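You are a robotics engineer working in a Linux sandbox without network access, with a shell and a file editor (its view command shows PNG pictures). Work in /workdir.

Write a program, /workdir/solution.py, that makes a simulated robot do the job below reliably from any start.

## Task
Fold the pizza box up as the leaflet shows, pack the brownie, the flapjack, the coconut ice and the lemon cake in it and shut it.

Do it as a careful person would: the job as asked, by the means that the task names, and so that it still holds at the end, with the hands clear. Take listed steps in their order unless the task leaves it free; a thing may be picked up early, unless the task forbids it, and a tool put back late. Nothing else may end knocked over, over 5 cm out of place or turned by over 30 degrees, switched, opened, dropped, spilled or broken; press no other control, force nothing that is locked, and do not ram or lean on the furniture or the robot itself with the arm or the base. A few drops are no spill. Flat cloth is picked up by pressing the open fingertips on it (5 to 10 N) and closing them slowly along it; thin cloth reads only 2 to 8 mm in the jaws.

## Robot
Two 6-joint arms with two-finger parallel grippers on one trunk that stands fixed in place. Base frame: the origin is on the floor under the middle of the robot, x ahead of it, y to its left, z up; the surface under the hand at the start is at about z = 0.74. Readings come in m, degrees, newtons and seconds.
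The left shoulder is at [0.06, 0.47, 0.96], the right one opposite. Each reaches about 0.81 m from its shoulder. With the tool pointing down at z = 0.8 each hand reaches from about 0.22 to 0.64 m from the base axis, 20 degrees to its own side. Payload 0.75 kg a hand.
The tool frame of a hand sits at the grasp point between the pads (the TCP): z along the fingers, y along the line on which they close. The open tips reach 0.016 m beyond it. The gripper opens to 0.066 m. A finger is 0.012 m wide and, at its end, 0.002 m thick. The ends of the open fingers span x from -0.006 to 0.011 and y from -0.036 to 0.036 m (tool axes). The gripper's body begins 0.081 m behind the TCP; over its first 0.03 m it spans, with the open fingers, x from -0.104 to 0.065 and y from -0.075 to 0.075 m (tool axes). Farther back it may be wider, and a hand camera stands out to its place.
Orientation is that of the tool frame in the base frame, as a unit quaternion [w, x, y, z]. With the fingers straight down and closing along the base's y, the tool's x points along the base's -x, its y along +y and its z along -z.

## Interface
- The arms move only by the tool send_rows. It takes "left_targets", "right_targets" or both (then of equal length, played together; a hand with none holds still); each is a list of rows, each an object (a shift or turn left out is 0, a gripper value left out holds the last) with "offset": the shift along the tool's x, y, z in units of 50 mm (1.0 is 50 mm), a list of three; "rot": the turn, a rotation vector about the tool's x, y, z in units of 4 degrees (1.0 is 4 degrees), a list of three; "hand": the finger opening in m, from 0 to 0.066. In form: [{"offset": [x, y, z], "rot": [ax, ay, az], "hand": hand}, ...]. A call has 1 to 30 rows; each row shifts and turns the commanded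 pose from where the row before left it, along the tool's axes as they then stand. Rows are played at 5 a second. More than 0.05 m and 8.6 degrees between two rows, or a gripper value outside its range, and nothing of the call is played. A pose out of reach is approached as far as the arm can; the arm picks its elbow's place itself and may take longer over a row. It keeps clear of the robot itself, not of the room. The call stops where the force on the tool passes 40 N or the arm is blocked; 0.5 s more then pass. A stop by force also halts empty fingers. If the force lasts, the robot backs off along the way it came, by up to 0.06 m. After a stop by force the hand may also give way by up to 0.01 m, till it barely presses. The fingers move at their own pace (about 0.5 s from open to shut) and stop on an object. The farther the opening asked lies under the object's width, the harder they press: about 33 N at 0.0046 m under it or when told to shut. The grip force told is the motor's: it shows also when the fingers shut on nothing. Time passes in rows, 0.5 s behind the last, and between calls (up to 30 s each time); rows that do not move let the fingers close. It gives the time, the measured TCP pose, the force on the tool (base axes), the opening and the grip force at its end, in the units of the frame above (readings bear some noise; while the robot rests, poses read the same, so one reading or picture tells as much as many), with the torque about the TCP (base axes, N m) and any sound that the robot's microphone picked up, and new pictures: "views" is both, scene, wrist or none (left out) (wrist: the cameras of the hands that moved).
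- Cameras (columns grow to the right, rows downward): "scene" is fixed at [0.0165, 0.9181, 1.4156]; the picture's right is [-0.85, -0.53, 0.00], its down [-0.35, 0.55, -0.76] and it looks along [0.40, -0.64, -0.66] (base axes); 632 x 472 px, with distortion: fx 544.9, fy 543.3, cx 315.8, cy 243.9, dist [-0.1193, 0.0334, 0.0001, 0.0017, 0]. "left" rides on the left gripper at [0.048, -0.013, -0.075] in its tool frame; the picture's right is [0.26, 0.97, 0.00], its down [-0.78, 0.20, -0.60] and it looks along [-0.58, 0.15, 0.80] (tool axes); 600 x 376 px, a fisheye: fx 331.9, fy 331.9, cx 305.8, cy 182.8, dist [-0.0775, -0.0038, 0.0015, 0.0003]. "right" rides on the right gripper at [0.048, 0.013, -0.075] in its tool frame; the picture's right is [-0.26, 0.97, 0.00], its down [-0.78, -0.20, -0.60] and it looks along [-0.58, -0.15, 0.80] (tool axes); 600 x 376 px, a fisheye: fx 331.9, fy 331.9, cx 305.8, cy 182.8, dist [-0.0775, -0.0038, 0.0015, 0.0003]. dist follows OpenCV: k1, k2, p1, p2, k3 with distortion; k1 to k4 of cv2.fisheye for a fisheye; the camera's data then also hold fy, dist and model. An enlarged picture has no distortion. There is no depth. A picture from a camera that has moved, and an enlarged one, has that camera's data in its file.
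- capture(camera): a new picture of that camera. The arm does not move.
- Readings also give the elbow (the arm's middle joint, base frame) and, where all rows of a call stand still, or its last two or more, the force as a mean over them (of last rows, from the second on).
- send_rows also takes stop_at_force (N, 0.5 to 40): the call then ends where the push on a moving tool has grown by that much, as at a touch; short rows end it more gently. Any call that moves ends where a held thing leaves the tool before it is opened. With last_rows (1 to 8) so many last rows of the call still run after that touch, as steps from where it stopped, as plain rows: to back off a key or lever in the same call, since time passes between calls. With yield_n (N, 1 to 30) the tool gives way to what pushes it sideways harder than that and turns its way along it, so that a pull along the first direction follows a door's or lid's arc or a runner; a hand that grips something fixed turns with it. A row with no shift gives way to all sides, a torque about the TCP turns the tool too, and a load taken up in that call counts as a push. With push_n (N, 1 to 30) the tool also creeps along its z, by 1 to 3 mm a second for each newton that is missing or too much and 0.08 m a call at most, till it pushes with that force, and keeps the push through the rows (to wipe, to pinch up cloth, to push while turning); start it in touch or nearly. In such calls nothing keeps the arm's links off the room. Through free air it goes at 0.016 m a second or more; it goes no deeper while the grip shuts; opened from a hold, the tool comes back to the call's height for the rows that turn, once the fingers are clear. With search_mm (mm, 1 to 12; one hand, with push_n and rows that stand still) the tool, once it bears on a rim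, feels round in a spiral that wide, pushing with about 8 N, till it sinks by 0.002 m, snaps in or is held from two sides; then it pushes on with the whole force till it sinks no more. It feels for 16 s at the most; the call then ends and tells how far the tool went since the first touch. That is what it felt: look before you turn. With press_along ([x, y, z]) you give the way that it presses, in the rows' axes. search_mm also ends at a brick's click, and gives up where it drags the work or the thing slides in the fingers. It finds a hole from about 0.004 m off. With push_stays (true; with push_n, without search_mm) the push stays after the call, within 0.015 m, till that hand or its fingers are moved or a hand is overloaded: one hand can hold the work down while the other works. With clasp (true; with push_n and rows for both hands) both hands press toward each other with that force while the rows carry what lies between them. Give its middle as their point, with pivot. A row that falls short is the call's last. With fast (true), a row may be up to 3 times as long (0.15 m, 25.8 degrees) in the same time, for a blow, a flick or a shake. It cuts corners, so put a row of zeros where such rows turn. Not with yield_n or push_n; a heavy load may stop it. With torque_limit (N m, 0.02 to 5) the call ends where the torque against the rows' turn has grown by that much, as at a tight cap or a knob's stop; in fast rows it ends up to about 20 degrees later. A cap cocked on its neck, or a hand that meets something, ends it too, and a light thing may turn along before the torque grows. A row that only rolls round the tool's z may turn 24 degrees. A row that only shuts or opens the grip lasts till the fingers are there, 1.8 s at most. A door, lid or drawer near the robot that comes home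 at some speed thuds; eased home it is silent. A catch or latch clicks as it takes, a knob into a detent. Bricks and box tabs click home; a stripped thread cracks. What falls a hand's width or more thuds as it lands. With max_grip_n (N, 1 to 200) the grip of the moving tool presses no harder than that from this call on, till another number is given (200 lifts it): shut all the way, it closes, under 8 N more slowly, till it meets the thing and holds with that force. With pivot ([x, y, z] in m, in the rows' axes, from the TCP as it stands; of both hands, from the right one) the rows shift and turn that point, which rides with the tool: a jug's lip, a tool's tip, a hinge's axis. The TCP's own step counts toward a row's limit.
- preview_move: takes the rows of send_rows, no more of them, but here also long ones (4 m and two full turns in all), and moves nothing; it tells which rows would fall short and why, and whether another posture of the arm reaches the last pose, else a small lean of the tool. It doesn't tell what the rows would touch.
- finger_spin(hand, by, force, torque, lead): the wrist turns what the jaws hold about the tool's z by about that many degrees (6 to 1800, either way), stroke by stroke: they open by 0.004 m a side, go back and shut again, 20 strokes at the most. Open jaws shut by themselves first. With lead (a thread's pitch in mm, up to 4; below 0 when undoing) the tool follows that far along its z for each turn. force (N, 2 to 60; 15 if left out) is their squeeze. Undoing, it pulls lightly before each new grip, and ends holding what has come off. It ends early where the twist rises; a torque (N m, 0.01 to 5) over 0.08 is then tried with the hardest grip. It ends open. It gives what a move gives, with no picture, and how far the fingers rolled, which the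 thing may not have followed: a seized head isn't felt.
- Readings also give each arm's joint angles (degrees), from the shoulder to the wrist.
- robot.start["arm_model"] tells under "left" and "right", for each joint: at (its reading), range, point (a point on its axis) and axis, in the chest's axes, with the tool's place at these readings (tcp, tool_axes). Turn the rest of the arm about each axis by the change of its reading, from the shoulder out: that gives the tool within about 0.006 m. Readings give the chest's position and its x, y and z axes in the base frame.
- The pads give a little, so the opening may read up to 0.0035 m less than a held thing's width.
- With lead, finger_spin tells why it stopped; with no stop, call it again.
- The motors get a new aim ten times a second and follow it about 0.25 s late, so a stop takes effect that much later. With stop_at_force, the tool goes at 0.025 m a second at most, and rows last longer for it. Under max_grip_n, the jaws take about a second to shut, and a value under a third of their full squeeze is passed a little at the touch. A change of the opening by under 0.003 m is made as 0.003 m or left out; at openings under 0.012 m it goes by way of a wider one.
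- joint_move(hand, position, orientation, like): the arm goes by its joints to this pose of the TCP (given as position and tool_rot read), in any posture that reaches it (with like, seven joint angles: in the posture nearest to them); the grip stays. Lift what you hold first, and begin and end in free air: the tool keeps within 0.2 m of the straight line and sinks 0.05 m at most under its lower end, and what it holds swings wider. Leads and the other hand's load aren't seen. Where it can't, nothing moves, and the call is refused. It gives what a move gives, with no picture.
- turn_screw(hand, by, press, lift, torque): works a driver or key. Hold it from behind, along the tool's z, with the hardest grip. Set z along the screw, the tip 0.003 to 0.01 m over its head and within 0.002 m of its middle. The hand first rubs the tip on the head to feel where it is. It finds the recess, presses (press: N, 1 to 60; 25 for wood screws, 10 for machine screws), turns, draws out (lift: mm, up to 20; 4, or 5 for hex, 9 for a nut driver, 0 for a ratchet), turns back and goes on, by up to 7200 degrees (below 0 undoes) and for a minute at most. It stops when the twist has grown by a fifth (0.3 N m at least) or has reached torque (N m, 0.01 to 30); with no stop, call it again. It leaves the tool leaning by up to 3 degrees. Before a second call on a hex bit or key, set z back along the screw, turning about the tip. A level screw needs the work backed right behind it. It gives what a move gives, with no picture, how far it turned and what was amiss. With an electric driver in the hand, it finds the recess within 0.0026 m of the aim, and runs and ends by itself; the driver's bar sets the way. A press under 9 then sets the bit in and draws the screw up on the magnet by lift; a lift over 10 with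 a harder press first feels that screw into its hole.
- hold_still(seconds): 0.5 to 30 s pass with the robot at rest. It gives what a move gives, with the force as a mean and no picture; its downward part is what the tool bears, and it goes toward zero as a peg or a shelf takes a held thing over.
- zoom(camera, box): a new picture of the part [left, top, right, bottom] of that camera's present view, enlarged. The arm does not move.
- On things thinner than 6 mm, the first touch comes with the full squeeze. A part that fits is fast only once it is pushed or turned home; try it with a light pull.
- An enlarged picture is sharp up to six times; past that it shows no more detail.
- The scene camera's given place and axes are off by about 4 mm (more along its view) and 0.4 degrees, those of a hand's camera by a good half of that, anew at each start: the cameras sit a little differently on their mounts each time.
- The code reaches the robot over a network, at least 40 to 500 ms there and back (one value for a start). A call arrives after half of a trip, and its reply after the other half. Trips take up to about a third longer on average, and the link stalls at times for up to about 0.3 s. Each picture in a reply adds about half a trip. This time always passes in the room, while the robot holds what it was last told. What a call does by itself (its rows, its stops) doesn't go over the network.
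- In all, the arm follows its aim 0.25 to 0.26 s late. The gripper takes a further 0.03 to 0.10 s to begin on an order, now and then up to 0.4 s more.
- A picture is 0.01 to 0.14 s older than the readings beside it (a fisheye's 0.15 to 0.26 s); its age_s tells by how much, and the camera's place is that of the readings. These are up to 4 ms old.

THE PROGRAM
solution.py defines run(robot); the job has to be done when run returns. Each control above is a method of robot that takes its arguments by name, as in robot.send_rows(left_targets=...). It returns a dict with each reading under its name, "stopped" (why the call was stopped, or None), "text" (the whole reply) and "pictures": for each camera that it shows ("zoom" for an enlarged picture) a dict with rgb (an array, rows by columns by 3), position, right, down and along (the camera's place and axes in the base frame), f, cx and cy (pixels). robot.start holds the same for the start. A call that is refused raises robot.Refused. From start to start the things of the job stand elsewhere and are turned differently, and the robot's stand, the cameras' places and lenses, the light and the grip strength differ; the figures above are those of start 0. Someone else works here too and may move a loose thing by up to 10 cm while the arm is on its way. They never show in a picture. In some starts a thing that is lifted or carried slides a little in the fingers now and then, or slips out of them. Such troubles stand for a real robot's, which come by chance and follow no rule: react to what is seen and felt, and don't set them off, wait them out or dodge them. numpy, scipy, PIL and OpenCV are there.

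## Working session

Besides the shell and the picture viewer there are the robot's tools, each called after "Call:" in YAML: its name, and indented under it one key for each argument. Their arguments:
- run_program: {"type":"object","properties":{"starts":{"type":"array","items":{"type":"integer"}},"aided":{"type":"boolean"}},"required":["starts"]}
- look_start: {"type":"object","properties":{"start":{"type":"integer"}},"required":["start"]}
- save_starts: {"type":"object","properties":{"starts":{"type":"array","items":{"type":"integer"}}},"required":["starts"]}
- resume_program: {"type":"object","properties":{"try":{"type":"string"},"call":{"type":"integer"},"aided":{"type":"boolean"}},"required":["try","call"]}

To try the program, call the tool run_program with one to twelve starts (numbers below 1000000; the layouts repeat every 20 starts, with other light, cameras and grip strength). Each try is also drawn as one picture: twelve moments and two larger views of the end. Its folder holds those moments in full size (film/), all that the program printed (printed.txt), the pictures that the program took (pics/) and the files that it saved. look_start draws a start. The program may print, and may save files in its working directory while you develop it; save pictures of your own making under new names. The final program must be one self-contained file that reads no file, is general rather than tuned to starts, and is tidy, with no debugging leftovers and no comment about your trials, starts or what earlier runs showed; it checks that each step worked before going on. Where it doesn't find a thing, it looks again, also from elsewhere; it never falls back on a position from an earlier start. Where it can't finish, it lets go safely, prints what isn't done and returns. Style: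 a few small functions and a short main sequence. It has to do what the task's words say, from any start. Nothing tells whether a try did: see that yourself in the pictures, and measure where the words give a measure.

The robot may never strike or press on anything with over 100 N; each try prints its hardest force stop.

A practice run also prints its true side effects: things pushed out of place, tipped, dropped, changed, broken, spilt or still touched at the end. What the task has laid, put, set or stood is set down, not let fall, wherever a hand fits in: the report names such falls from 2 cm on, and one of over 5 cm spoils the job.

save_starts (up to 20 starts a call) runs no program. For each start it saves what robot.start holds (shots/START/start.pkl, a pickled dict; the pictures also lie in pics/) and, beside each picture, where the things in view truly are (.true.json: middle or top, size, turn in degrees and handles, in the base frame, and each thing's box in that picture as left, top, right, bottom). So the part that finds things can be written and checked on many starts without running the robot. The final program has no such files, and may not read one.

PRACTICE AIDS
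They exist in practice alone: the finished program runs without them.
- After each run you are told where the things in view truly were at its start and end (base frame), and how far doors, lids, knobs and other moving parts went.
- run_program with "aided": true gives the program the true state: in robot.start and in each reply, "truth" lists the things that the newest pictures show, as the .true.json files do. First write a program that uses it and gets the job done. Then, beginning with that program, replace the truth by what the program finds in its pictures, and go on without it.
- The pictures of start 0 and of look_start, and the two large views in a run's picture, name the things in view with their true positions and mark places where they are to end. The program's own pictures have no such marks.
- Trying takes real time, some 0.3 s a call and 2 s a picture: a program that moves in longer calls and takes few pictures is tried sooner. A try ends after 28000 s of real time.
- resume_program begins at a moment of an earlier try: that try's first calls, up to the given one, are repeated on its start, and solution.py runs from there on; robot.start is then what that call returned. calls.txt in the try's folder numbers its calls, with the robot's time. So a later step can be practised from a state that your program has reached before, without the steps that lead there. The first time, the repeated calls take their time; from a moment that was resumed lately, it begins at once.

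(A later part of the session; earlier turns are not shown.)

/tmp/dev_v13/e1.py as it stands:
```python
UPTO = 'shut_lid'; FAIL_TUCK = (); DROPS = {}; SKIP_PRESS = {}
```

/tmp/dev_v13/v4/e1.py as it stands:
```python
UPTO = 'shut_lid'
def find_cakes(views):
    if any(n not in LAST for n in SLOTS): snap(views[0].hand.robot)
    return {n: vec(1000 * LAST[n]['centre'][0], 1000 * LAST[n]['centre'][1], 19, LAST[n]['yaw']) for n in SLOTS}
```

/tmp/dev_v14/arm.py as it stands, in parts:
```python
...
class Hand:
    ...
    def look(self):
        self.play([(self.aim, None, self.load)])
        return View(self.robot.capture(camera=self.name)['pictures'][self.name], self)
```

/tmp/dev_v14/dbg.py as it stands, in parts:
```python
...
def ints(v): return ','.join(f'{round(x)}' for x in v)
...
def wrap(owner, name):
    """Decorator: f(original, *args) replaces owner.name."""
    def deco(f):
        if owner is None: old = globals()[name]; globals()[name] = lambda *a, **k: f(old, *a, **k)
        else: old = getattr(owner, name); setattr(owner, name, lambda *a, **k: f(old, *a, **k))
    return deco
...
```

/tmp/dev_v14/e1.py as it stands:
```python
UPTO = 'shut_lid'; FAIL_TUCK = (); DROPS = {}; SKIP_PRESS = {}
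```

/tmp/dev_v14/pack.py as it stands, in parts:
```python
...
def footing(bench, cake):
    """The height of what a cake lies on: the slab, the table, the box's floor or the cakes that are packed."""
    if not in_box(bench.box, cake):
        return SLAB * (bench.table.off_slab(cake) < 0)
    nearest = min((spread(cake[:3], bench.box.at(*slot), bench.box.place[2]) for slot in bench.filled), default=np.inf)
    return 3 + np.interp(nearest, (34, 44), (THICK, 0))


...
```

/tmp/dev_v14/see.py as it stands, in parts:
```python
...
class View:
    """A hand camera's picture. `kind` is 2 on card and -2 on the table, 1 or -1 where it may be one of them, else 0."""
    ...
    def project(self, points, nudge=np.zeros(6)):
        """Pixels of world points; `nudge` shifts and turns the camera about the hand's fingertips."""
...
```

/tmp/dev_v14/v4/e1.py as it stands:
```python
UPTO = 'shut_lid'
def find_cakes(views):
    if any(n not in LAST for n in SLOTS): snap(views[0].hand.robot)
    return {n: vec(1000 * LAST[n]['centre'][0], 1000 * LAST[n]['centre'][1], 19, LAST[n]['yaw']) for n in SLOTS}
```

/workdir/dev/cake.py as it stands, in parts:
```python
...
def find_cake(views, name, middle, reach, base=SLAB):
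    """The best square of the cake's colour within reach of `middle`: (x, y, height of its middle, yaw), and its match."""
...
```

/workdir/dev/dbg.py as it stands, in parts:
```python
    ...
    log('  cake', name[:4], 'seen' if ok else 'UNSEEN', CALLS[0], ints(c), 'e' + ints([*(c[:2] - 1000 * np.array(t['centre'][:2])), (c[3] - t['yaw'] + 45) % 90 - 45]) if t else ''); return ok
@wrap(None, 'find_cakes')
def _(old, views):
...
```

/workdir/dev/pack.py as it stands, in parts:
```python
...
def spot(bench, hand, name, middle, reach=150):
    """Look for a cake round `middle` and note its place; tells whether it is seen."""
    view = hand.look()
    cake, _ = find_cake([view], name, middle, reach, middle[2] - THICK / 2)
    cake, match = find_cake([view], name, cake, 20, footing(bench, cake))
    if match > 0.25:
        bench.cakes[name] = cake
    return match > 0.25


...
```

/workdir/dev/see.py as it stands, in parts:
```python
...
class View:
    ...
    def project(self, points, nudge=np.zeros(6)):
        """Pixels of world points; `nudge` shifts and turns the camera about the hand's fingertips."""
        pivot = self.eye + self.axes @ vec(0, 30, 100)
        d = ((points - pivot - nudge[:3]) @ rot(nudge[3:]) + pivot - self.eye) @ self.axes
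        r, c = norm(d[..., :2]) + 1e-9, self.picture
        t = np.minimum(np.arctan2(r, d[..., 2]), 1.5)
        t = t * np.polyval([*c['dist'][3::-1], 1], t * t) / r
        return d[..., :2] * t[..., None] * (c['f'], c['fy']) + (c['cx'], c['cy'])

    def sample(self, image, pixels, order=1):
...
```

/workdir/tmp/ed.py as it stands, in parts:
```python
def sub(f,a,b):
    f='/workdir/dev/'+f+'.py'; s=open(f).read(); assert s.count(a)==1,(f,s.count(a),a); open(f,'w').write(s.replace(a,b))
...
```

```bash
cd /workdir/tmp; cat > e.py <<'E'
from ed import *
sub('see','''        t = t * np.polyval([*c['dist'][3::-1], 1], t * t) / r
        return d[..., :2] * t[..., None] * (c['f'], c['fy']) + (c['cx'], c['cy'])
''','''        t = t * np.polyval([*c['dist'][3::-1], 1], t * t) if 'dist' in c else np.tan(t)
        return d[..., :2] * (t / r)[..., None] * (c['f'], c.get('fy', c['f'])) + (c['cx'], c['cy'])

    def enlarged(self, point):
        """A new picture of the part of this one round a point; it is exposed for that part alone."""
        corner = np.clip(self.project(point) - 120, 0, np.subtract(self.rgb.shape[1::-1], 240)).astype(int)
        reply = self.hand.robot.zoom(camera=self.hand.name, box=np.r_[corner, corner + 240].tolist())
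        return View(reply['pictures']['zoom'], self.hand)
''')
sub('pack','''    """Look for a cake round `middle` and note its place; tells whether it is seen."""
    view = hand.look()
    cake, _ = find_cake([view], name, middle, reach, middle[2] - THICK / 2)
    cake, match = find_cake([view], name, cake, 20, footing(bench, cake))
    if match > 0.25:
''','''    """Look for a cake round `middle`, more closely if it shows poorly, and note its place; tells whether it is seen."""
    def find(view):
        rough, _ = find_cake([view], name, middle, reach, middle[2] - THICK / 2)
        return find_cake([view], name, rough, 20, footing(bench, rough))

    view = hand.look()
    cake, match = find(view)
    if match < 0.45:
        cake, match = max((cake, match), find(view.enlarged(middle)), key=lambda found: found[1])
    if match > 0.25:
''')
sub('dbg','''@wrap(None, 'find_cakes')''','''@wrap(None, 'find_cake')
def _(old, views, name, middle, reach, *a):
    c, m = old(views, name, middle, reach, *a)
    if reach == 20: log('  match', name[:4], 'full' if 'dist' in views[0].picture else 'ZOOM', round(m, 2), ints(c))
    return c, m
@wrap(View, 'enlarged')
def _(old, self, point):
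    v, h = old(self, point), self.hand
    pickle.dump(dict(picture=v.picture, name=h.name, q=v.q, mount=h.mount, offsets=h.offsets, mount_error=h.mount_error, gains=h.gains, truth=dict(LAST), known=dict(KNOWN)), open(f'zoom{CALLS[0]:04d}.pkl', 'wb'))
    return v
@wrap(None, 'find_cakes')''')
E
python3 e.py; cd ..; ./mk.sh dbg e1; cat sum.sh; sed -n 1,400p dev/room.py
```

```text
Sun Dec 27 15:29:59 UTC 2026
#!/usr/bin/env python3
"""sum.sh [starts...] (env R run, S first stage regex, V=1 verbose): compact summary of a run's logs"""
import sys,re,os,glob
run=os.environ.get('R') or sorted(os.listdir('/workdir/runs'))[-1][:3]
for d in sorted(glob.glob(f'/workdir/runs/{run}_start*'),key=lambda d:int(d.split('start')[1])):
    n=d.split('start')[1]
    if sys.argv[1:] and n not in sys.argv[1:]: continue
    out,old,on,place=f'\n#{n}',{},not os.environ.get('S'),None
    gauge=(0,0,0)
    for f in sorted(glob.glob(f'/workdir/runs/*_start{n}/log.txt')):
        g=re.findall(r'cal place \[(.*)\]',open(f).read())
        if g and f.split('/')[3][:3]<=run: gauge=[float(x) for x in g[0].split()]
    for l in open(d+'/log.txt'):
        l=l.strip(); add=''
        if l.startswith('---'):
            if os.environ.get('S') and re.search(os.environ['S'],l): on=True
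            if os.environ.get('E') and re.search(os.environ['E'],l): on=False
            add='\n '+l[4:].replace('fold_','')+':'
        elif l.startswith('--'): add=' |'
        elif l.startswith(('seen','UNSEEN')):
            m=re.search(r'(\d+) \[(.*?)\] e(\S+) n(\S+) ?(.*)',l); p=[int(x) for x in m[2].split(',')]; e=[int(x)-round(g) for x,g in zip(m[3].split(','),gauge)]
            if l[0]=='U': add+=f' UNSEEN{m[1]}({m[4]})'
            if not place or max(abs(a-b) for a,b in zip(p,place))>12: add+=f' [{m[2]}]'
            place=p
            if max(abs(e[0]),abs(e[1]),2*abs(e[2]))>4 and l[0]=='s': add+=' e'+','.join(map(str,e))
            for k,v,err in re.findall(r'(\w+)=(-?\d+)(?:\((\S+)\))?',m[5]):
                v,err=int(v),int(err or 0); o=old.get(k,(0,0))
                if abs(v-o[0])>(2 if v<10 else 6) or abs(err)>7 and abs(err-o[1])>5: add+=f' {k}={v}'+(f'({err:+})' if err else ''); old[k]=v,err
        elif l.startswith('STOP '): add=' STOP'+(re.findall(r'at (\d+) N',l) or ['slip'])[0]
        elif l.startswith('STOPPED'): add=' NOREACH' if 'reach' in l else ''
        elif l.startswith('REACH'): add=' GUARD'+l.split()[1]
        elif l.startswith('HEARD'): add=' '+re.search(r'heard: ([^\'"]*)',l)[1]
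        elif l.startswith('reached'): add=' r'+l.split()[1]
        elif l.startswith('room'): w=l.split(); add=f' room{w[1]},{w[2]}' if min(int(w[1]),int(w[2]))<2 else ''
        elif l.startswith('carry'): add=' >pull' if 'pull' in l else ' >'
        elif l.startswith('CKPT'): add=' @'+l.split()[2]
        elif l.startswith('cal place'): add=' '+l[10:]
        elif l.startswith(('TROUBLE','MOVED','REFUSED','cake','File','Error')): add=' '+l[:150]
        if on or l.startswith('TROUBLE'): out+=add
    print(out,end='')
print()
# ------------------------------------------------------------------ finding room
CELL = 5.0
XS, YS = np.arange(60, 860, CELL), np.arange(-520, 920, CELL)
CELLS = np.stack(np.meshgrid(XS, YS, [0.0], indexing='ij'), -1)[:, :, 0]
PLACES = np.mgrid[240:481:10, 20:441:14, -32:33:8].reshape(3, -1).T.astype(float)
HANDY_PLACE = vec(370, 160, 0)
ENOUGH, AMPLE = 7, 20


class Table:
    """Where the slab lies, where the table's near edge is, and how far back it is clear at each y."""

    def __init__(self, views, box, cakes):
        bare = box.covers(box.at(0, 0, 1e5), CELLS.reshape(-1, 3)).reshape(CELLS.shape[:2])
        for view in views:
            bare |= (view.sample(view.warmth, view.project(CELLS), 0) < -0.055) & (norm(CELLS - view.eye) < 3 * view.eye[2])
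        bare = ndimage.binary_closing(bare, iterations=2)
        slab = ~bare & (np.min([norm(CELLS[..., :2] - cake[:2]) for cake in cakes], 0) < 90)
        run = np.zeros(bare.shape)
        for i in range(len(XS)):
            run[i] = (run[i - 1] + CELL) * (bare[i] | slab[i])
        rows = run.max(0) > 200
        ends = XS[run.argmax(0)]
        self.near = np.percentile((ends - run.max(0))[rows], 30) + CELL
        self.far = ndimage.minimum_filter1d(np.interp(YS, YS[rows], ends[rows]), 5)
        self.slab = CELL * (ndimage.distance_transform_edt(~slab) - ndimage.distance_transform_edt(slab)) - 8

    def off_slab(self, points):
        cells = np.array([points[..., 0] - XS[0], points[..., 1] - YS[0]]) / CELL
        return ndimage.map_coordinates(self.slab, cells[..., None], order=1, mode='nearest')[..., 0]

    def clearance(self, points):
        """How far the points are from the leaflet and the other things at the back, and from the slab."""
        x, y, z = np.moveaxis(points, -1, 0)
        return np.minimum(np.interp(y, YS, self.far) + LEAFLET_SLOPE * z - x, np.maximum(self.off_slab(points), z - 30))


def off_platform(points):
    """How far the points are from the platform that the arms stand on."""
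    return np.maximum(points[..., 0] - 178, np.maximum(points[..., 2] - 100, 20 - points[..., 2]))


class Bench:
    """The two hands, the box, the cakes and the table, as far as they are known."""

    def __init__(self, robot):
        self.robot, self.left, self.right = robot, Hand(robot, 'left'), Hand(robot, 'right')
        self.left.other, self.right.other = self.right, self.left
        self.box = self.cakes = self.table = None
        self.stops, self.filled = 0, []

    def moved(self, points, places):
        """Where the points would be if they went with the box to each of the places."""
        turns = rot(Z, places[:, 2] - self.box.place[2])
        return (points - self.box.at(0, 0)) @ turns.transpose(0, 2, 1) + (places * (1, 1, 0))[:, None]

    def box_room(self, places):
        points = self.moved(self.box.edges(Z)[0][::3], places)
        corners = self.moved(np.array([self.box.at(-86.5, v) for v in (-90, 90)]), places)
        return np.minimum(np.minimum(self.table.clearance(points), off_platform(points) + 10).min(1),
                          corners[..., 0].min(1) - self.table.near) + 5

    def hand_room(self, hand, way, places):
        """The least room that the hand has along the way, in mm, with a degree of a joint's range as 1.5 mm."""
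        q, room, turns = NEUTRAL, np.inf, rot(Z, places[:, 2] - self.box.place[2])
        for p, R, gap, load in [(vec(*way[0][0][:2], max(110, way[0][0][2])), *way[0][1:3], FREE), *way]:
            shape = np.r_[[0 * X, Y * gap / 2, -Y * gap / 2], hull(gap)]
            points, joints = self.moved(p + shape @ R.T, places), posture(hand.side, p, R)
            q = posture(hand.side, points[:, 0], turns @ R, q)
            true, read = (kinematics(hand.side, joints + k * (hand.give(joints, load)[0] - hand.offsets)) for k in (0, 1))
            drift = read[0] - true[0] + shape @ (read[1] - true[1]).T
            room = np.minimum(room, np.min([
                1.5 * slack(q - hand.offsets), REACH + 3 - norm(wrist(hand.side, points[:, 0], turns @ R)),
                self.table.clearance(points[:, 3:]).min(1),
                off_platform(points[:, 3:] + drift[3:]).min(1), off_platform(points[:, 3:]).min(1) + 4,
                points[:, :3, 0].min(1) - self.table.near + 100 * (p[2] > 12)], 0))
        return room

    def rooms(self, options, places):
        """The room for each option, a list of (hand, way), at each place; the earlier options are preferred."""
        return np.array([np.minimum(AMPLE, np.min([self.hand_room(*part, places) for part in option], 0)) - 0.5 * i
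                         for i, option in enumerate(options.values())])

    def room(self, options):
        return self.rooms(options, self.box.place[None]).max()

    def choose(self, options):
        return list(options)[self.rooms(options, self.box.place[None]).argmax()]

    def look_over(self, u, v, turn=-90):
        """Look at the box from above the point (u, v), or at the same part of it from as near as the left hand can go."""
        self.right.park()
        self.left.height = max(110, self.box.top() + 35)
        p, yaw = self.box.at(u, v, max(125, self.left.height)), self.box.place[2] + turn
        target = p + 70 * vec(cos(yaw), sin(yaw), 0)
        poses = [(spot, tool(atan(*(target - spot)[1::-1]) + swerve), OPEN, FREE)
                 for spot in np.linspace(p, vec(310, 280, p[2] + 40), 7) for swerve in (0, 30, -30)]
        self.left.travel(*poses[self.choose({i: [(self.left, [pose])] for i, pose in enumerate(poses)})][:3])
        return self.left.look().follow(self.box)

    def inspect(self, u, v, turn=-90):
        """See how the box lies; if it is not where it was, search for it from higher up."""
        for du, dv, y, yaw in ((0, 0, 0, 0), (-40, 40, 100, -90), (40, 70, -60, 40), (0, -50, 160, -30)):
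            if self.look_over(u + du, v + dv, turn):
                return
            self.left.travel(vec(290, max(160, self.box.place[1] + 70 + y), max(240, self.left.height)), tool(yaw), OPEN)
            self.left.look().follow(self.box, 130, 45)
        raise Trouble('the box is not to be seen clearly')

    def handles(self):
        """The ways to take the box by a standing side, which may lean in as long as its ears are straight."""
        box = self.box
        return {(name, turn, lean): [(self.left, [(box.bent({name: box.folds[name] + lean}).point(name, u, 0),
                                                   tool(box.place[2] + turn, lean, box.place[2] + 90 + 90 * np.sign(u)), 34, FREE)])]
                for lean in (0, 20) for name, u in (('near side', -115), ('far side', 115)) for turn in (-90, 90)
                if box.folds[name] > 50 and not (lean and box.folds[f'{name[:-5]} back ear'] > 20)}

    def carry(self, way, place):
        """Slide the box to a new place by the side that `way` leads to, ending with a pull that draws the side upright."""
        hand, box, (p, R, opening, _) = self.left, self.box, way[0]
        hand.travel(p + 50 * Z, R, opening)
        hand.go(p, R)
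        hand.grip(0, 28)
        places = np.r_[np.linspace(box.place, place - 0.06 * (p - box.at(0, 0, p[2])), 5)[1:], [place]]
        hand.move(*[(point[0], rot(Z, yaw - box.place[2]) @ R, None, FREE)
                    for point, yaw in zip(self.moved(p[None], places), places[:, 2])], step=20)
        box.place = place.copy()
        hand.grip(22, 200)
        hand.go(hand.goal()[0] + 50 * Z)

    def arrange(self, options):
        """Slide the box to a better place if none of the options has room where it is; tells whether it was moved."""
        room = lambda places: np.minimum(self.rooms(options, places).max(0), self.box_room(places))
        here, handles = self.box.place[None], self.handles()
        if room(here)[0] >= ENOUGH - 4 + 5 * self.stops or not handles:
            return False
        path = np.linspace(here, PLACES, 13)[1:]
        clear = np.min([self.box_room(places) for places in path], 0) > min(ENOUGH, self.box_room(here)[0] - 3)
        reach = np.minimum(self.rooms(handles, here), np.min([self.rooms(handles, places) for places in path[2::3]], 0))
        worth = np.where(clear & (reach.max(0) > 0), room(PLACES), -np.inf)
        best = np.argmax(worth - 0.025 * norm((PLACES - HANDY_PLACE) * (1, 1, 4)))
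        if worth[best] < room(here)[0] + 4:
            return False
        handle = list(handles)[reach[:, best].argmax()]
        self.carry(handles[handle][0][1], PLACES[best])
        if self.box.folds[handle[0]] < 80:
            self.box.expect(handle[0], self.box.folds[handle[0]] + 4, 4)
        return True

    def prepare(self, options, *viewpoint):
        """Bring the box to where one of options() has room, and return the key of the option to use."""
        for _ in range(3):
            if not self.arrange(options()):
                break
            self.inspect(*viewpoint)
        return self.choose(options())

    def withdraw(self):
        """Let go with both hands and park them, whichever can go first."""
        self.right.retreat()
        self.left.retreat()
        for hand in (self.right, self.left, self.right):
            with suppress(Stopped):
                hand.park()

    def persist(self, what, done, step, tries):
        """Repeat a step till done() sees that it has worked; after a stop the hands draw back first."""
        self.stops = 0
        for tries_left in range(tries, -1, -1):
            try:
                if done():
                    self.box.doubts.clear()
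                    return
                if tries_left:
                    step()
            except Stopped:
                self.stops += 1
                self.withdraw()
        raise Trouble(what)
```

```bash
cd /workdir; echo "UPTO = 'shut_lid'; FAIL_TUCK = (); DROPS = {(130, 1): 0.4, (144, 4): 0.15, (114, 2): 0.2}; SKIP_PRESS = {}" > dev/e1.py; ./mk.sh dbg e1
```

```text
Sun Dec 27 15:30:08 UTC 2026
```

Call:
run_program:
  starts: [319,130,144,114,118,242,328,329,331,333,337,325]
  aided: true

```text
start 319: the program ran to its end; ended at 1559 s after 1013 calls; force stops 0; side effects: none; picture: runs/088_start319/film.png
truly, at the start (base frame, m): pizza box middle [0.308, 0.185, 0.741], turned 0.0 degrees; brownie middle [0.427, -0.08, 0.759], turned 60.0 degrees; pizza box inside top [0.308, 0.187, 0.743], turned 0.0 degrees; flapjack middle [0.385, -0.155, 0.759], turned 62.0 degrees; coconut ice middle [0.514, -0.129, 0.759], turned 64.0 degrees; lemon cake middle [0.472, -0.204, 0.759], turned 61.0 degrees; square cake slab middle [0.45, -0.142, 0.744], turned 61.0 degrees; pizza box front wall middle [0.308, 0.068, 0.741], turned to -0.0 degrees (shut 90.0, open 0.0); pizza box wall top middle [0.308, 0.039, 0.741], turned to -0.0 degrees (shut 90.0, open 0.0); pizza box right side middle [0.42, 0.185, 0.741], turned to 0.0 degrees (shut 90.0, open 0.0); pizza box right front ear middle [0.42, 0.068, 0.741], turned to -0.0 degrees (shut 90.0, open 0.0); pizza box inner wall middle [0.308, 0.01, 0.741], turned to 0.0 degrees (shut 90.0, open 0.0); pizza box left side middle [0.196, 0.185, 0.741], turned to 0.0 degrees (shut 90.0, open 0.0); pizza box left front ear middle [0.196, 0.067, 0.741], turned to -0.0 degrees (shut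 90.0, open 0.0); pizza box back wall middle [0.308, 0.302, 0.741], turned to -0.0 degrees (shut 90.0, open 0.0); pizza box right back ear middle [0.42, 0.302, 0.741], turned to 0.0 degrees (shut 90.0, open 0.0)
truly, at the end (base frame, m): pizza box middle [0.332, 0.065, 0.741], turned -32.0 degrees; brownie middle [0.375, 0.074, 0.754], turned -31.0 degrees; pizza box inside top [0.332, 0.066, 0.743], turned -32.0 degrees; flapjack middle [0.321, 0.109, 0.754], turned -31.0 degrees; coconut ice middle [0.287, 0.054, 0.754], turned 149.0 degrees; lemon cake middle [0.472, -0.204, 0.759], turned 61.0 degrees; pizza box left lid wing middle [0.364, 0.27, 0.843], turned to 97.6 degrees (shut 90.0, open 0.0); pizza box lid flap middle [0.473, 0.295, 0.898], turned to 51.7 degrees (shut 90.0, open 0.0); pizza box lid middle [0.437, 0.236, 0.825], turned to -0.7 degrees (shut 90.0, open 0.0); pizza box left back ear middle [0.326, 0.168, 0.767], turned to 96.2 degrees (shut 90.0, open 0.0); feeding bottle middle [0.44, -0.68, 0.793], turned -90.0 degrees; pizza box right lid wing middle [0.502, 0.185, 0.843], turned to 88.9 degrees (shut 90.0, open 0.0); pizza box back wall middle [0.39, 0.16, 0.757], turned to 37.8 degrees (shut 90.0, open 0.0); square cake slab middle [0.45, -0.142, 0.744], turned 61.0 degrees; pizza box left side middle [0.258, 0.11, 0.767], turned to 89.4 degrees (shut 90.0, open 0.0); pizza box right back ear middle [0.426, 0.106, 0.768], turned to 97.0 degrees (shut 90.0, open 0.0)
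truly, parts that move: pizza box front wall turns from 90 (shut) to 0 (open) degrees: -0 at the start, -1.7 to 90.5 on the way, 89.6 at the end; pizza box wall top turns from 90 (shut) to 0 (open) degrees: -0 at the start, -0.3 to 79.9 on the way, 77.3 at the end; pizza box right side turns from 90 (shut) to 0 (open) degrees: 0 at the start, 0 to 133.8 on the way, 88.6 at the end; pizza box right front ear turns from 90 (shut) to 0 (open) degrees: -0 at the start, -2.5 to 142.2 on the way, 89.6 at the end; pizza box inner wall turns from 90 (shut) to 0 (open) degrees: 0 at the start, 0 to 154.6 on the way, 101.7 at the end; pizza box left side turns from 90 (shut) to 0 (open) degrees: 0 at the start, 0 to 137.5 on the way, 89.4 at the end; pizza box left front ear turns from 90 (shut) to 0 (open) degrees: -0 at the start, -7.6 to 142.3 on the way, 89.6 at the end; pizza box back wall turns from 90 (shut) to 0 (open) degrees: -0 at the start, -0.3 to 38.4 on the way, 37.8 at the end

start 130: the program ran to its end; ended at 1452 s after 924 calls; force stops 2, the hardest at 48 N; side effects: brownie was let fall 4 cm into its place; picture: runs/088_start130/film.png
truly, at the start (base frame, m): pizza box middle [0.377, 0.116, 0.741], turned 21.0 degrees; brownie middle [0.372, -0.147, 0.759], turned 108.0 degrees; pizza box inside top [0.377, 0.118, 0.743], turned 21.0 degrees; flapjack middle [0.4, -0.229, 0.759], turned 110.0 degrees; coconut ice middle [0.467, -0.115, 0.759], turned 112.0 degrees; lemon cake middle [0.494, -0.197, 0.759], turned 109.0 degrees; pizza box left side middle [0.273, 0.076, 0.741], turned to 0.0 degrees (shut 90.0, open 0.0); pizza box left front ear middle [0.315, -0.034, 0.741], turned to -0.0 degrees (shut 90.0, open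 0.0); pizza box left back ear middle [0.23, 0.185, 0.741], turned to 0.0 degrees (shut 90.0, open 0.0); square cake slab middle [0.433, -0.172, 0.744], turned 108.0 degrees; pizza box front wall middle [0.42, 0.007, 0.741], turned to -0.0 degrees (shut 90.0, open 0.0); pizza box back wall middle [0.335, 0.226, 0.741], turned to -0.0 degrees (shut 90.0, open 0.0); pizza box wall top middle [0.43, -0.02, 0.741], turned to -0.0 degrees (shut 90.0, open 0.0); pizza box inner wall middle [0.44, -0.046, 0.741], turned to 0.0 degrees (shut 90.0, open 0.0); pizza box right side middle [0.482, 0.157, 0.741], turned to 0.0 degrees (shut 90.0, open 0.0); pizza box left lid wing middle [0.198, 0.296, 0.741], turned to 0.0 degrees (shut 90.0, open 0.0)
truly, at the end (base frame, m): pizza box middle [0.316, 0.046, 0.741], turned 0.0 degrees; brownie middle [0.361, -0.067, 0.764], turned -176.0 degrees; pizza box inside top [0.316, 0.048, 0.743], turned 0.0 degrees; flapjack middle [0.4, -0.229, 0.759], turned 110.0 degrees; coconut ice middle [0.467, -0.115, 0.759], turned 112.0 degrees; lemon cake middle [0.494, -0.197, 0.759], turned 109.0 degrees; pizza box lid flap middle [0.318, 0.32, 0.894], turned to 51.6 degrees (shut 90.0, open 0.0); pizza box left lid wing middle [0.236, 0.241, 0.841], turned to 92.7 degrees (shut 90.0, open 0.0); pizza box lid middle [0.317, 0.249, 0.823], turned to -0.9 degrees (shut 90.0, open 0.0); pizza box right lid wing middle [0.399, 0.24, 0.841], turned to 89.9 degrees (shut 90.0, open 0.0); square cake slab middle [0.433, -0.172, 0.744], turned 108.0 degrees; feeding bottle middle [0.44, -0.68, 0.793], turned -90.0 degrees; pizza box back wall middle [0.317, 0.159, 0.757], turned to 36.6 degrees (shut 90.0, open 0.0); pizza box left back ear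 middle [0.258, 0.132, 0.768], turned to 96.7 degrees (shut 90.0, open 0.0); pizza box right back ear middle [0.375, 0.131, 0.768], turned to 97.5 degrees (shut 90.0, open 0.0); pizza box wall top middle [0.316, -0.042, 0.793], turned to 77.7 degrees (shut 90.0, open 0.0)
truly, parts that move: pizza box left side turns from 90 (shut) to 0 (open) degrees: 0 at the start, 0 to 137.4 on the way, 88.9 at the end; pizza box left front ear turns from 90 (shut) to 0 (open) degrees: -0 at the start, -4.6 to 142.6 on the way, 89.6 at the end; pizza box left back ear turns from 90 (shut) to 0 (open) degrees: 0 at the start, -4.5 to 163.2 on the way, 96.7 at the end; pizza box front wall turns from 90 (shut) to 0 (open) degrees: -0 at the start, -1.4 to 94.2 on the way, 89.6 at the end; pizza box back wall turns from 90 (shut) to 0 (open) degrees: -0 at the start, -1.1 to 38.5 on the way, 36.6 at the end; pizza box wall top turns from 90 (shut) to 0 (open) degrees: -0 at the start, -0.3 to 80.6 on the way, 77.7 at the end; pizza box inner wall turns from 90 (shut) to 0 (open) degrees: 0 at the start, -0.3 to 154.7 on the way, 101.3 at the end; pizza box right side turns from 90 (shut) to 0 (open) degrees: 0 at the start, 0 to 140.7 on the way, 88.9 at the end

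start 144: the program ran to its end; ended at 2045 s after 1080 calls; force stops 0; side effects: none; picture: runs/088_start144/film.png
truly, at the start (base frame, m): pizza box middle [0.412, 0.158, 0.741], turned -8.0 degrees; brownie middle [0.534, -0.253, 0.759], turned -173.0 degrees; pizza box inside top [0.412, 0.159, 0.743], turned -8.0 degrees; flapjack middle [0.619, -0.242, 0.759], turned -172.0 degrees; coconut ice middle [0.522, -0.154, 0.759], turned -170.0 degrees; lemon cake middle [0.607, -0.143, 0.759], turned -173.0 degrees; pizza box left front ear middle [0.284, 0.057, 0.741], turned to -0.0 degrees (shut 90.0, open 0.0); pizza box front wall middle [0.395, 0.042, 0.741], turned to -0.0 degrees (shut 90.0, open 0.0); pizza box wall top middle [0.391, 0.013, 0.741], turned to -0.0 degrees (shut 90.0, open 0.0); pizza box left side middle [0.301, 0.174, 0.741], turned to 0.0 degrees (shut 90.0, open 0.0); pizza box inner wall middle [0.387, -0.015, 0.741], turned to 0.0 degrees (shut 90.0, open 0.0); pizza box right front ear middle [0.506, 0.025, 0.741], turned to -0.0 degrees (shut 90.0, open 0.0); pizza box right side middle [0.523, 0.142, 0.741], turned to 0.0 degrees (shut 90.0, open 0.0); pizza box left back ear middle [0.318, 0.289, 0.741], turned to 0.0 degrees (shut 90.0, open 0.0); pizza box back wall middle [0.429, 0.274, 0.741], turned to -0.0 degrees (shut 90.0, open 0.0); pizza box right back ear middle [0.54, 0.257, 0.741], turned to 0.0 degrees (shut 90.0, open 0.0)
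truly, at the end (base frame, m): pizza box middle [0.356, 0.031, 0.741], turned -7.0 degrees; pizza box inside top [0.356, 0.032, 0.743], turned -7.0 degrees; pizza box wall top middle [0.345, -0.057, 0.793], turned to 75.6 degrees (shut 90.0, open 0.0); pizza box back wall middle [0.367, 0.123, 0.767], turned to 87.7 degrees (shut 90.0, open 0.0); pizza box front wall middle [0.345, -0.061, 0.767], turned to 89.7 degrees (shut 90.0, open 0.0); pizza box inner wall middle [0.346, -0.054, 0.769], turned to 103.4 degrees (shut 90.0, open 0.0); square cake slab middle [0.57, -0.198, 0.744], turned -173.0 degrees; pizza box lid middle [0.357, 0.038, 0.79], turned to 94.2 degrees (shut 90.0, open 0.0); pizza box left side middle [0.27, 0.041, 0.767], turned to 89.8 degrees (shut 90.0, open 0.0)
truly, parts that move: pizza box left front ear turns from 90 (shut) to 0 (open) degrees: -0 at the start, -8.9 to 141.4 on the way, 89.6 at the end; pizza box front wall turns from 90 (shut) to 0 (open) degrees: -0 at the start, -1.7 to 90.6 on the way, 89.7 at the end; pizza box wall top turns from 90 (shut) to 0 (open) degrees: -0 at the start, -0.2 to 79.9 on the way, 75.6 at the end; pizza box left side turns from 90 (shut) to 0 (open) degrees: 0 at the start, 0 to 138.9 on the way, 89.8 at the end; pizza box inner wall turns from 90 (shut) to 0 (open) degrees: 0 at the start, -0.4 to 146.5 on the way, 103.4 at the end; pizza box right front ear turns from 90 (shut) to 0 (open) degrees: -0 at the start, -9.1 to 141.1 on the way, 89.6 at the end; pizza box right side turns from 90 (shut) to 0 (open) degrees: 0 at the start, 0 to 138.8 on the way, 89.5 at the end; pizza box left back ear turns from 90 (shut) to 0 (open) degrees: 0 at the start, -8.9 to 162.7 on the way, 89.5 at the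 end

start 114: the program ran to its end; ended at 1875 s after 1140 calls; force stops 0; side effects: none; picture: runs/088_start114/film.png
truly, at the start (base frame, m): pizza box middle [0.38, 0.279, 0.741], turned 8.0 degrees; brownie middle [0.574, -0.059, 0.759], turned -20.0 degrees; pizza box inside top [0.38, 0.281, 0.743], turned 8.0 degrees; flapjack middle [0.493, -0.029, 0.759], turned -19.0 degrees; coconut ice middle [0.54, -0.153, 0.759], turned -16.0 degrees; lemon cake middle [0.459, -0.123, 0.759], turned -20.0 degrees; pizza box front wall middle [0.397, 0.163, 0.741], turned to -0.0 degrees (shut 90.0, open 0.0); pizza box wall top middle [0.401, 0.135, 0.741], turned to -0.0 degrees (shut 90.0, open 0.0); pizza box inner wall middle [0.405, 0.106, 0.741], turned to 0.0 degrees (shut 90.0, open 0.0); pizza box left front ear middle [0.286, 0.147, 0.741], turned to -0.0 degrees (shut 90.0, open 0.0); pizza box left side middle [0.269, 0.263, 0.741], turned to 0.0 degrees (shut 90.0, open 0.0); pizza box right front ear middle [0.508, 0.179, 0.741], turned to -0.0 degrees (shut 90.0, open 0.0); feeding bottle middle [0.49, -0.72, 0.793], turned -110.0 degrees; feeding bottle middle [0.49, -0.63, 0.793], turned -90.0 degrees; pizza box right side middle [0.491, 0.295, 0.741], turned to 0.0 degrees (shut 90.0, open 0.0); feeding bottle middle [0.49, -0.81, 0.793], turned -70.0 degrees
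truly, at the end (base frame, m): pizza box middle [0.305, 0.044, 0.741], turned -1.0 degrees; brownie middle [0.339, 0.019, 0.754], turned 0.0 degrees; pizza box inside top [0.305, 0.045, 0.743], turned -1.0 degrees; feeding bottle middle [0.49, -0.63, 0.793], turned -90.0 degrees; pizza box back wall middle [0.306, 0.136, 0.767], turned to 87.7 degrees (shut 90.0, open 0.0); pizza box left back ear middle [0.248, 0.132, 0.767], turned to 90.3 degrees (shut 90.0, open 0.0); pizza box right back ear middle [0.364, 0.131, 0.767], turned to 90.0 degrees (shut 90.0, open 0.0); pizza box wall top middle [0.304, -0.045, 0.793], turned to 75.4 degrees (shut 90.0, open 0.0); pizza box front wall middle [0.304, -0.048, 0.767], turned to 89.8 degrees (shut 90.0, open 0.0); feeding bottle middle [0.49, -0.72, 0.793], turned -110.0 degrees; pizza box inner wall middle [0.304, -0.042, 0.769], turned to 104.9 degrees (shut 90.0, open 0.0); leaflet middle [0.655, 0.358, 0.873], turned -94.0 degrees; pizza box lid middle [0.305, 0.051, 0.789], turned to 94.5 degrees (shut 90.0, open 0.0)
truly, parts that move: pizza box front wall turns from 90 (shut) to 0 (open) degrees: -0 at the start, -3.8 to 93.3 on the way, 89.8 at the end; pizza box wall top turns from 90 (shut) to 0 (open) degrees: -0 at the start, -0.3 to 79.6 on the way, 75.4 at the end; pizza box inner wall turns from 90 (shut) to 0 (open) degrees: 0 at the start, -0.3 to 147.5 on the way, 104.9 at the end; pizza box left front ear turns from 90 (shut) to 0 (open) degrees: -0 at the start, -2.7 to 142.2 on the way, 89.6 at the end; pizza box left side turns from 90 (shut) to 0 (open) degrees: 0 at the start, 0 to 136.9 on the way, 89.7 at the end; pizza box right front ear turns from 90 (shut) to 0 (open) degrees: -0 at the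 start, -9.4 to 140.3 on the way, 89.6 at the end; pizza box right side turns from 90 (shut) to 0 (open) degrees: 0 at the start, 0 to 139.1 on the way, 89.6 at the end; pizza box back wall turns from 90 (shut) to 0 (open) degrees: -0 at the start, -1.8 to 90.7 on the way, 87.7 at the end

start 118: the program ran to its end; ended at 1575 s after 904 calls; force stops 0; side effects: none; picture: runs/088_start118/film.png
truly, at the start (base frame, m): pizza box middle [0.392, 0.191, 0.741], turned 3.0 degrees; brownie middle [0.499, -0.299, 0.759], turned -117.0 degrees; pizza box inside top [0.391, 0.193, 0.743], turned 3.0 degrees; flapjack middle [0.537, -0.222, 0.759], turned -115.0 degrees; coconut ice middle [0.41, -0.255, 0.759], turned -113.0 degrees; lemon cake middle [0.448, -0.178, 0.759], turned -116.0 degrees; square cake slab middle [0.473, -0.238, 0.744], turned -116.0 degrees; pizza box left front ear middle [0.285, 0.069, 0.741], turned to -0.0 degrees (shut 90.0, open 0.0); pizza box wall top middle [0.398, 0.045, 0.741], turned to -0.0 degrees (shut 90.0, open 0.0); pizza box front wall middle [0.397, 0.074, 0.741], turned to -0.0 degrees (shut 90.0, open 0.0); pizza box inner wall middle [0.399, 0.017, 0.741], turned to 0.0 degrees (shut 90.0, open 0.0); pizza box left side middle [0.28, 0.186, 0.741], turned to 0.0 degrees (shut 90.0, open 0.0); pizza box right front ear middle [0.509, 0.079, 0.741], turned to -0.0 degrees (shut 90.0, open 0.0); pizza box left back ear middle [0.274, 0.303, 0.741], turned to 0.0 degrees (shut 90.0, open 0.0); pizza box right side middle [0.504, 0.196, 0.741], turned to 0.0 degrees (shut 90.0, open 0.0); pizza box back wall middle [0.386, 0.308, 0.741], turned to -0.0 degrees (shut 90.0, open 0.0)
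truly, at the end (base frame, m): pizza box middle [0.359, 0.021, 0.741], turned 0.0 degrees; brownie middle [0.329, -0.015, 0.754], turned 180.0 degrees; pizza box inside top [0.359, 0.023, 0.743], turned 0.0 degrees; flapjack middle [0.392, -0.006, 0.754], turned -90.0 degrees; coconut ice middle [0.499, -0.263, 0.759], turned -113.0 degrees; lemon cake middle [0.448, -0.178, 0.759], turned -116.0 degrees; pizza box lid flap middle [0.361, 0.29, 0.9], turned to 52.0 degrees (shut 90.0, open 0.0); pizza box left lid wing middle [0.281, 0.212, 0.844], turned to 98.1 degrees (shut 90.0, open 0.0); pizza box lid middle [0.36, 0.221, 0.826], turned to -0.6 degrees (shut 90.0, open 0.0); pizza box right lid wing middle [0.442, 0.211, 0.844], turned to 89.3 degrees (shut 90.0, open 0.0); square cake slab middle [0.473, -0.238, 0.744], turned -116.0 degrees; pizza box wall top middle [0.359, -0.068, 0.793], turned to 77.8 degrees (shut 90.0, open 0.0); pizza box back wall middle [0.36, 0.133, 0.757], turned to 38.2 degrees (shut 90.0, open 0.0); pizza box left back ear middle [0.301, 0.106, 0.767], turned to 96.4 degrees (shut 90.0, open 0.0); pizza box front wall middle [0.359, -0.071, 0.767], turned to 89.6 degrees (shut 90.0, open 0.0); pizza box inner wall middle [0.359, -0.064, 0.769], turned to 101.2 degrees (shut 90.0, open 0.0)
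truly, parts that move: pizza box left front ear turns from 90 (shut) to 0 (open) degrees: -0 at the start, -3.4 to 140.7 on the way, 89.6 at the end; pizza box wall top turns from 90 (shut) to 0 (open) degrees: -0 at the start, -0.9 to 80.5 on the way, 77.8 at the end; pizza box front wall turns from 90 (shut) to 0 (open) degrees: -0 at the start, -1 to 90.5 on the way, 89.6 at the end; pizza box inner wall turns from 90 (shut) to 0 (open) degrees: 0 at the start, -0.2 to 155.5 on the way, 101.2 at the end; pizza box left side turns from 90 (shut) to 0 (open) degrees: 0 at the start, 0 to 136.2 on the way, 89.2 at the end; pizza box right front ear turns from 90 (shut) to 0 (open) degrees: -0 at the start, -6.3 to 140.4 on the way, 89.6 at the end; pizza box left back ear turns from 90 (shut) to 0 (open) degrees: 0 at the start, -3.4 to 163.3 on the way, 96.4 at the end; pizza box right side turns from 90 (shut) to 0 (open) degrees: 0 at the start, 0 to 137.7 on the way, 88.6 at the end

start 242: the program ran to its end; ended at 1614 s after 866 calls; force stops 0; side effects: none; picture: runs/088_start242/film.png
truly, at the start (base frame, m): pizza box middle [0.401, 0.159, 0.742], turned -8.0 degrees; brownie middle [0.351, -0.092, 0.759], turned 58.0 degrees; pizza box inside top [0.401, 0.161, 0.743], turned -8.0 degrees; flapjack middle [0.306, -0.165, 0.759], turned 60.0 degrees; coconut ice middle [0.436, -0.144, 0.759], turned 62.0 degrees; lemon cake middle [0.391, -0.218, 0.759], turned 59.0 degrees; pizza box left side middle [0.29, 0.174, 0.742], turned to -0.0 degrees (shut 90.0, open 0.0); pizza box left front ear middle [0.274, 0.058, 0.742], turned to 0.0 degrees (shut 90.0, open 0.0); pizza box front wall middle [0.386, 0.043, 0.742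], turned to -0.0 degrees (shut 90.0, open 0.0); pizza box wall top middle [0.382, 0.014, 0.742], turned to -0.0 degrees (shut 90.0, open 0.0); square cake slab middle [0.371, -0.155, 0.744], turned 58.0 degrees; pizza box inner wall middle [0.378, -0.014, 0.742], turned to 0.0 degrees (shut 90.0, open 0.0); pizza box left back ear middle [0.306, 0.29, 0.742], turned to 0.0 degrees (shut 90.0, open 0.0); pizza box back wall middle [0.417, 0.276, 0.742], turned to 0.0 degrees (shut 90.0, open 0.0); pizza box right side middle [0.512, 0.144, 0.742], turned to 0.0 degrees (shut 90.0, open 0.0); pizza box right front ear middle [0.497, 0.028, 0.742], turned to 0.0 degrees (shut 90.0, open 0.0)
truly, at the end (base frame, m): pizza box middle [0.311, 0.069, 0.741], turned 0.0 degrees; brownie middle [0.342, 0.101, 0.754], turned -179.0 degrees; pizza box inside top [0.311, 0.071, 0.743], turned 0.0 degrees; flapjack middle [0.306, -0.165, 0.759], turned 60.0 degrees; coconut ice middle [0.436, -0.145, 0.759], turned 62.0 degrees; lemon cake middle [0.391, -0.218, 0.759], turned 59.0 degrees; pizza box wall top middle [0.312, -0.02, 0.793], turned to 77.2 degrees (shut 90.0, open 0.0); pizza box right side middle [0.398, 0.069, 0.767], turned to 88.7 degrees (shut 90.0, open 0.0); pizza box inner wall middle [0.312, -0.016, 0.769], turned to 101.8 degrees (shut 90.0, open 0.0); pizza box front wall middle [0.312, -0.023, 0.767], turned to 89.6 degrees (shut 90.0, open 0.0); pizza box right back ear middle [0.37, 0.154, 0.768], turned to 96.1 degrees (shut 90.0, open 0.0); pizza box left side middle [0.225, 0.068, 0.767], turned to 89.6 degrees (shut 90.0, open 0.0); pizza box left back ear middle [0.253, 0.153, 0.767], turned to 97.0 degrees (shut 90.0, open 0.0); pizza box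 back wall middle [0.311, 0.181, 0.757], turned to 38.2 degrees (shut 90.0, open 0.0); pizza box right lid wing middle [0.392, 0.26, 0.844], turned to 90.5 degrees (shut 90.0, open 0.0); pizza box lid middle [0.31, 0.269, 0.826], turned to -0.6 degrees (shut 90.0, open 0.0)
truly, parts that move: pizza box left side turns from 90 (shut) to 0 (open) degrees: -0 at the start, -0 to 138.6 on the way, 89.6 at the end; pizza box left front ear turns from 90 (shut) to 0 (open) degrees: 0 at the start, -8 to 141.1 on the way, 89.6 at the end; pizza box front wall turns from 90 (shut) to 0 (open) degrees: -0 at the start, -0.8 to 92 on the way, 89.6 at the end; pizza box wall top turns from 90 (shut) to 0 (open) degrees: -0 at the start, -0.4 to 79.9 on the way, 77.2 at the end; pizza box inner wall turns from 90 (shut) to 0 (open) degrees: 0 at the start, -0.2 to 154.8 on the way, 101.8 at the end; pizza box left back ear turns from 90 (shut) to 0 (open) degrees: 0 at the start, -8 to 163.6 on the way, 97 at the end; pizza box back wall turns from 90 (shut) to 0 (open) degrees: 0 at the start, -1.1 to 38.8 on the way, 38.2 at the end; pizza box right side turns from 90 (shut) to 0 (open) degrees: 0 at the start, 0 to 134.3 on the way, 88.7 at the end

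start 328: the program ran to its end; ended at 1546 s after 984 calls; force stops 0; side effects: none; picture: runs/088_start328/film.png
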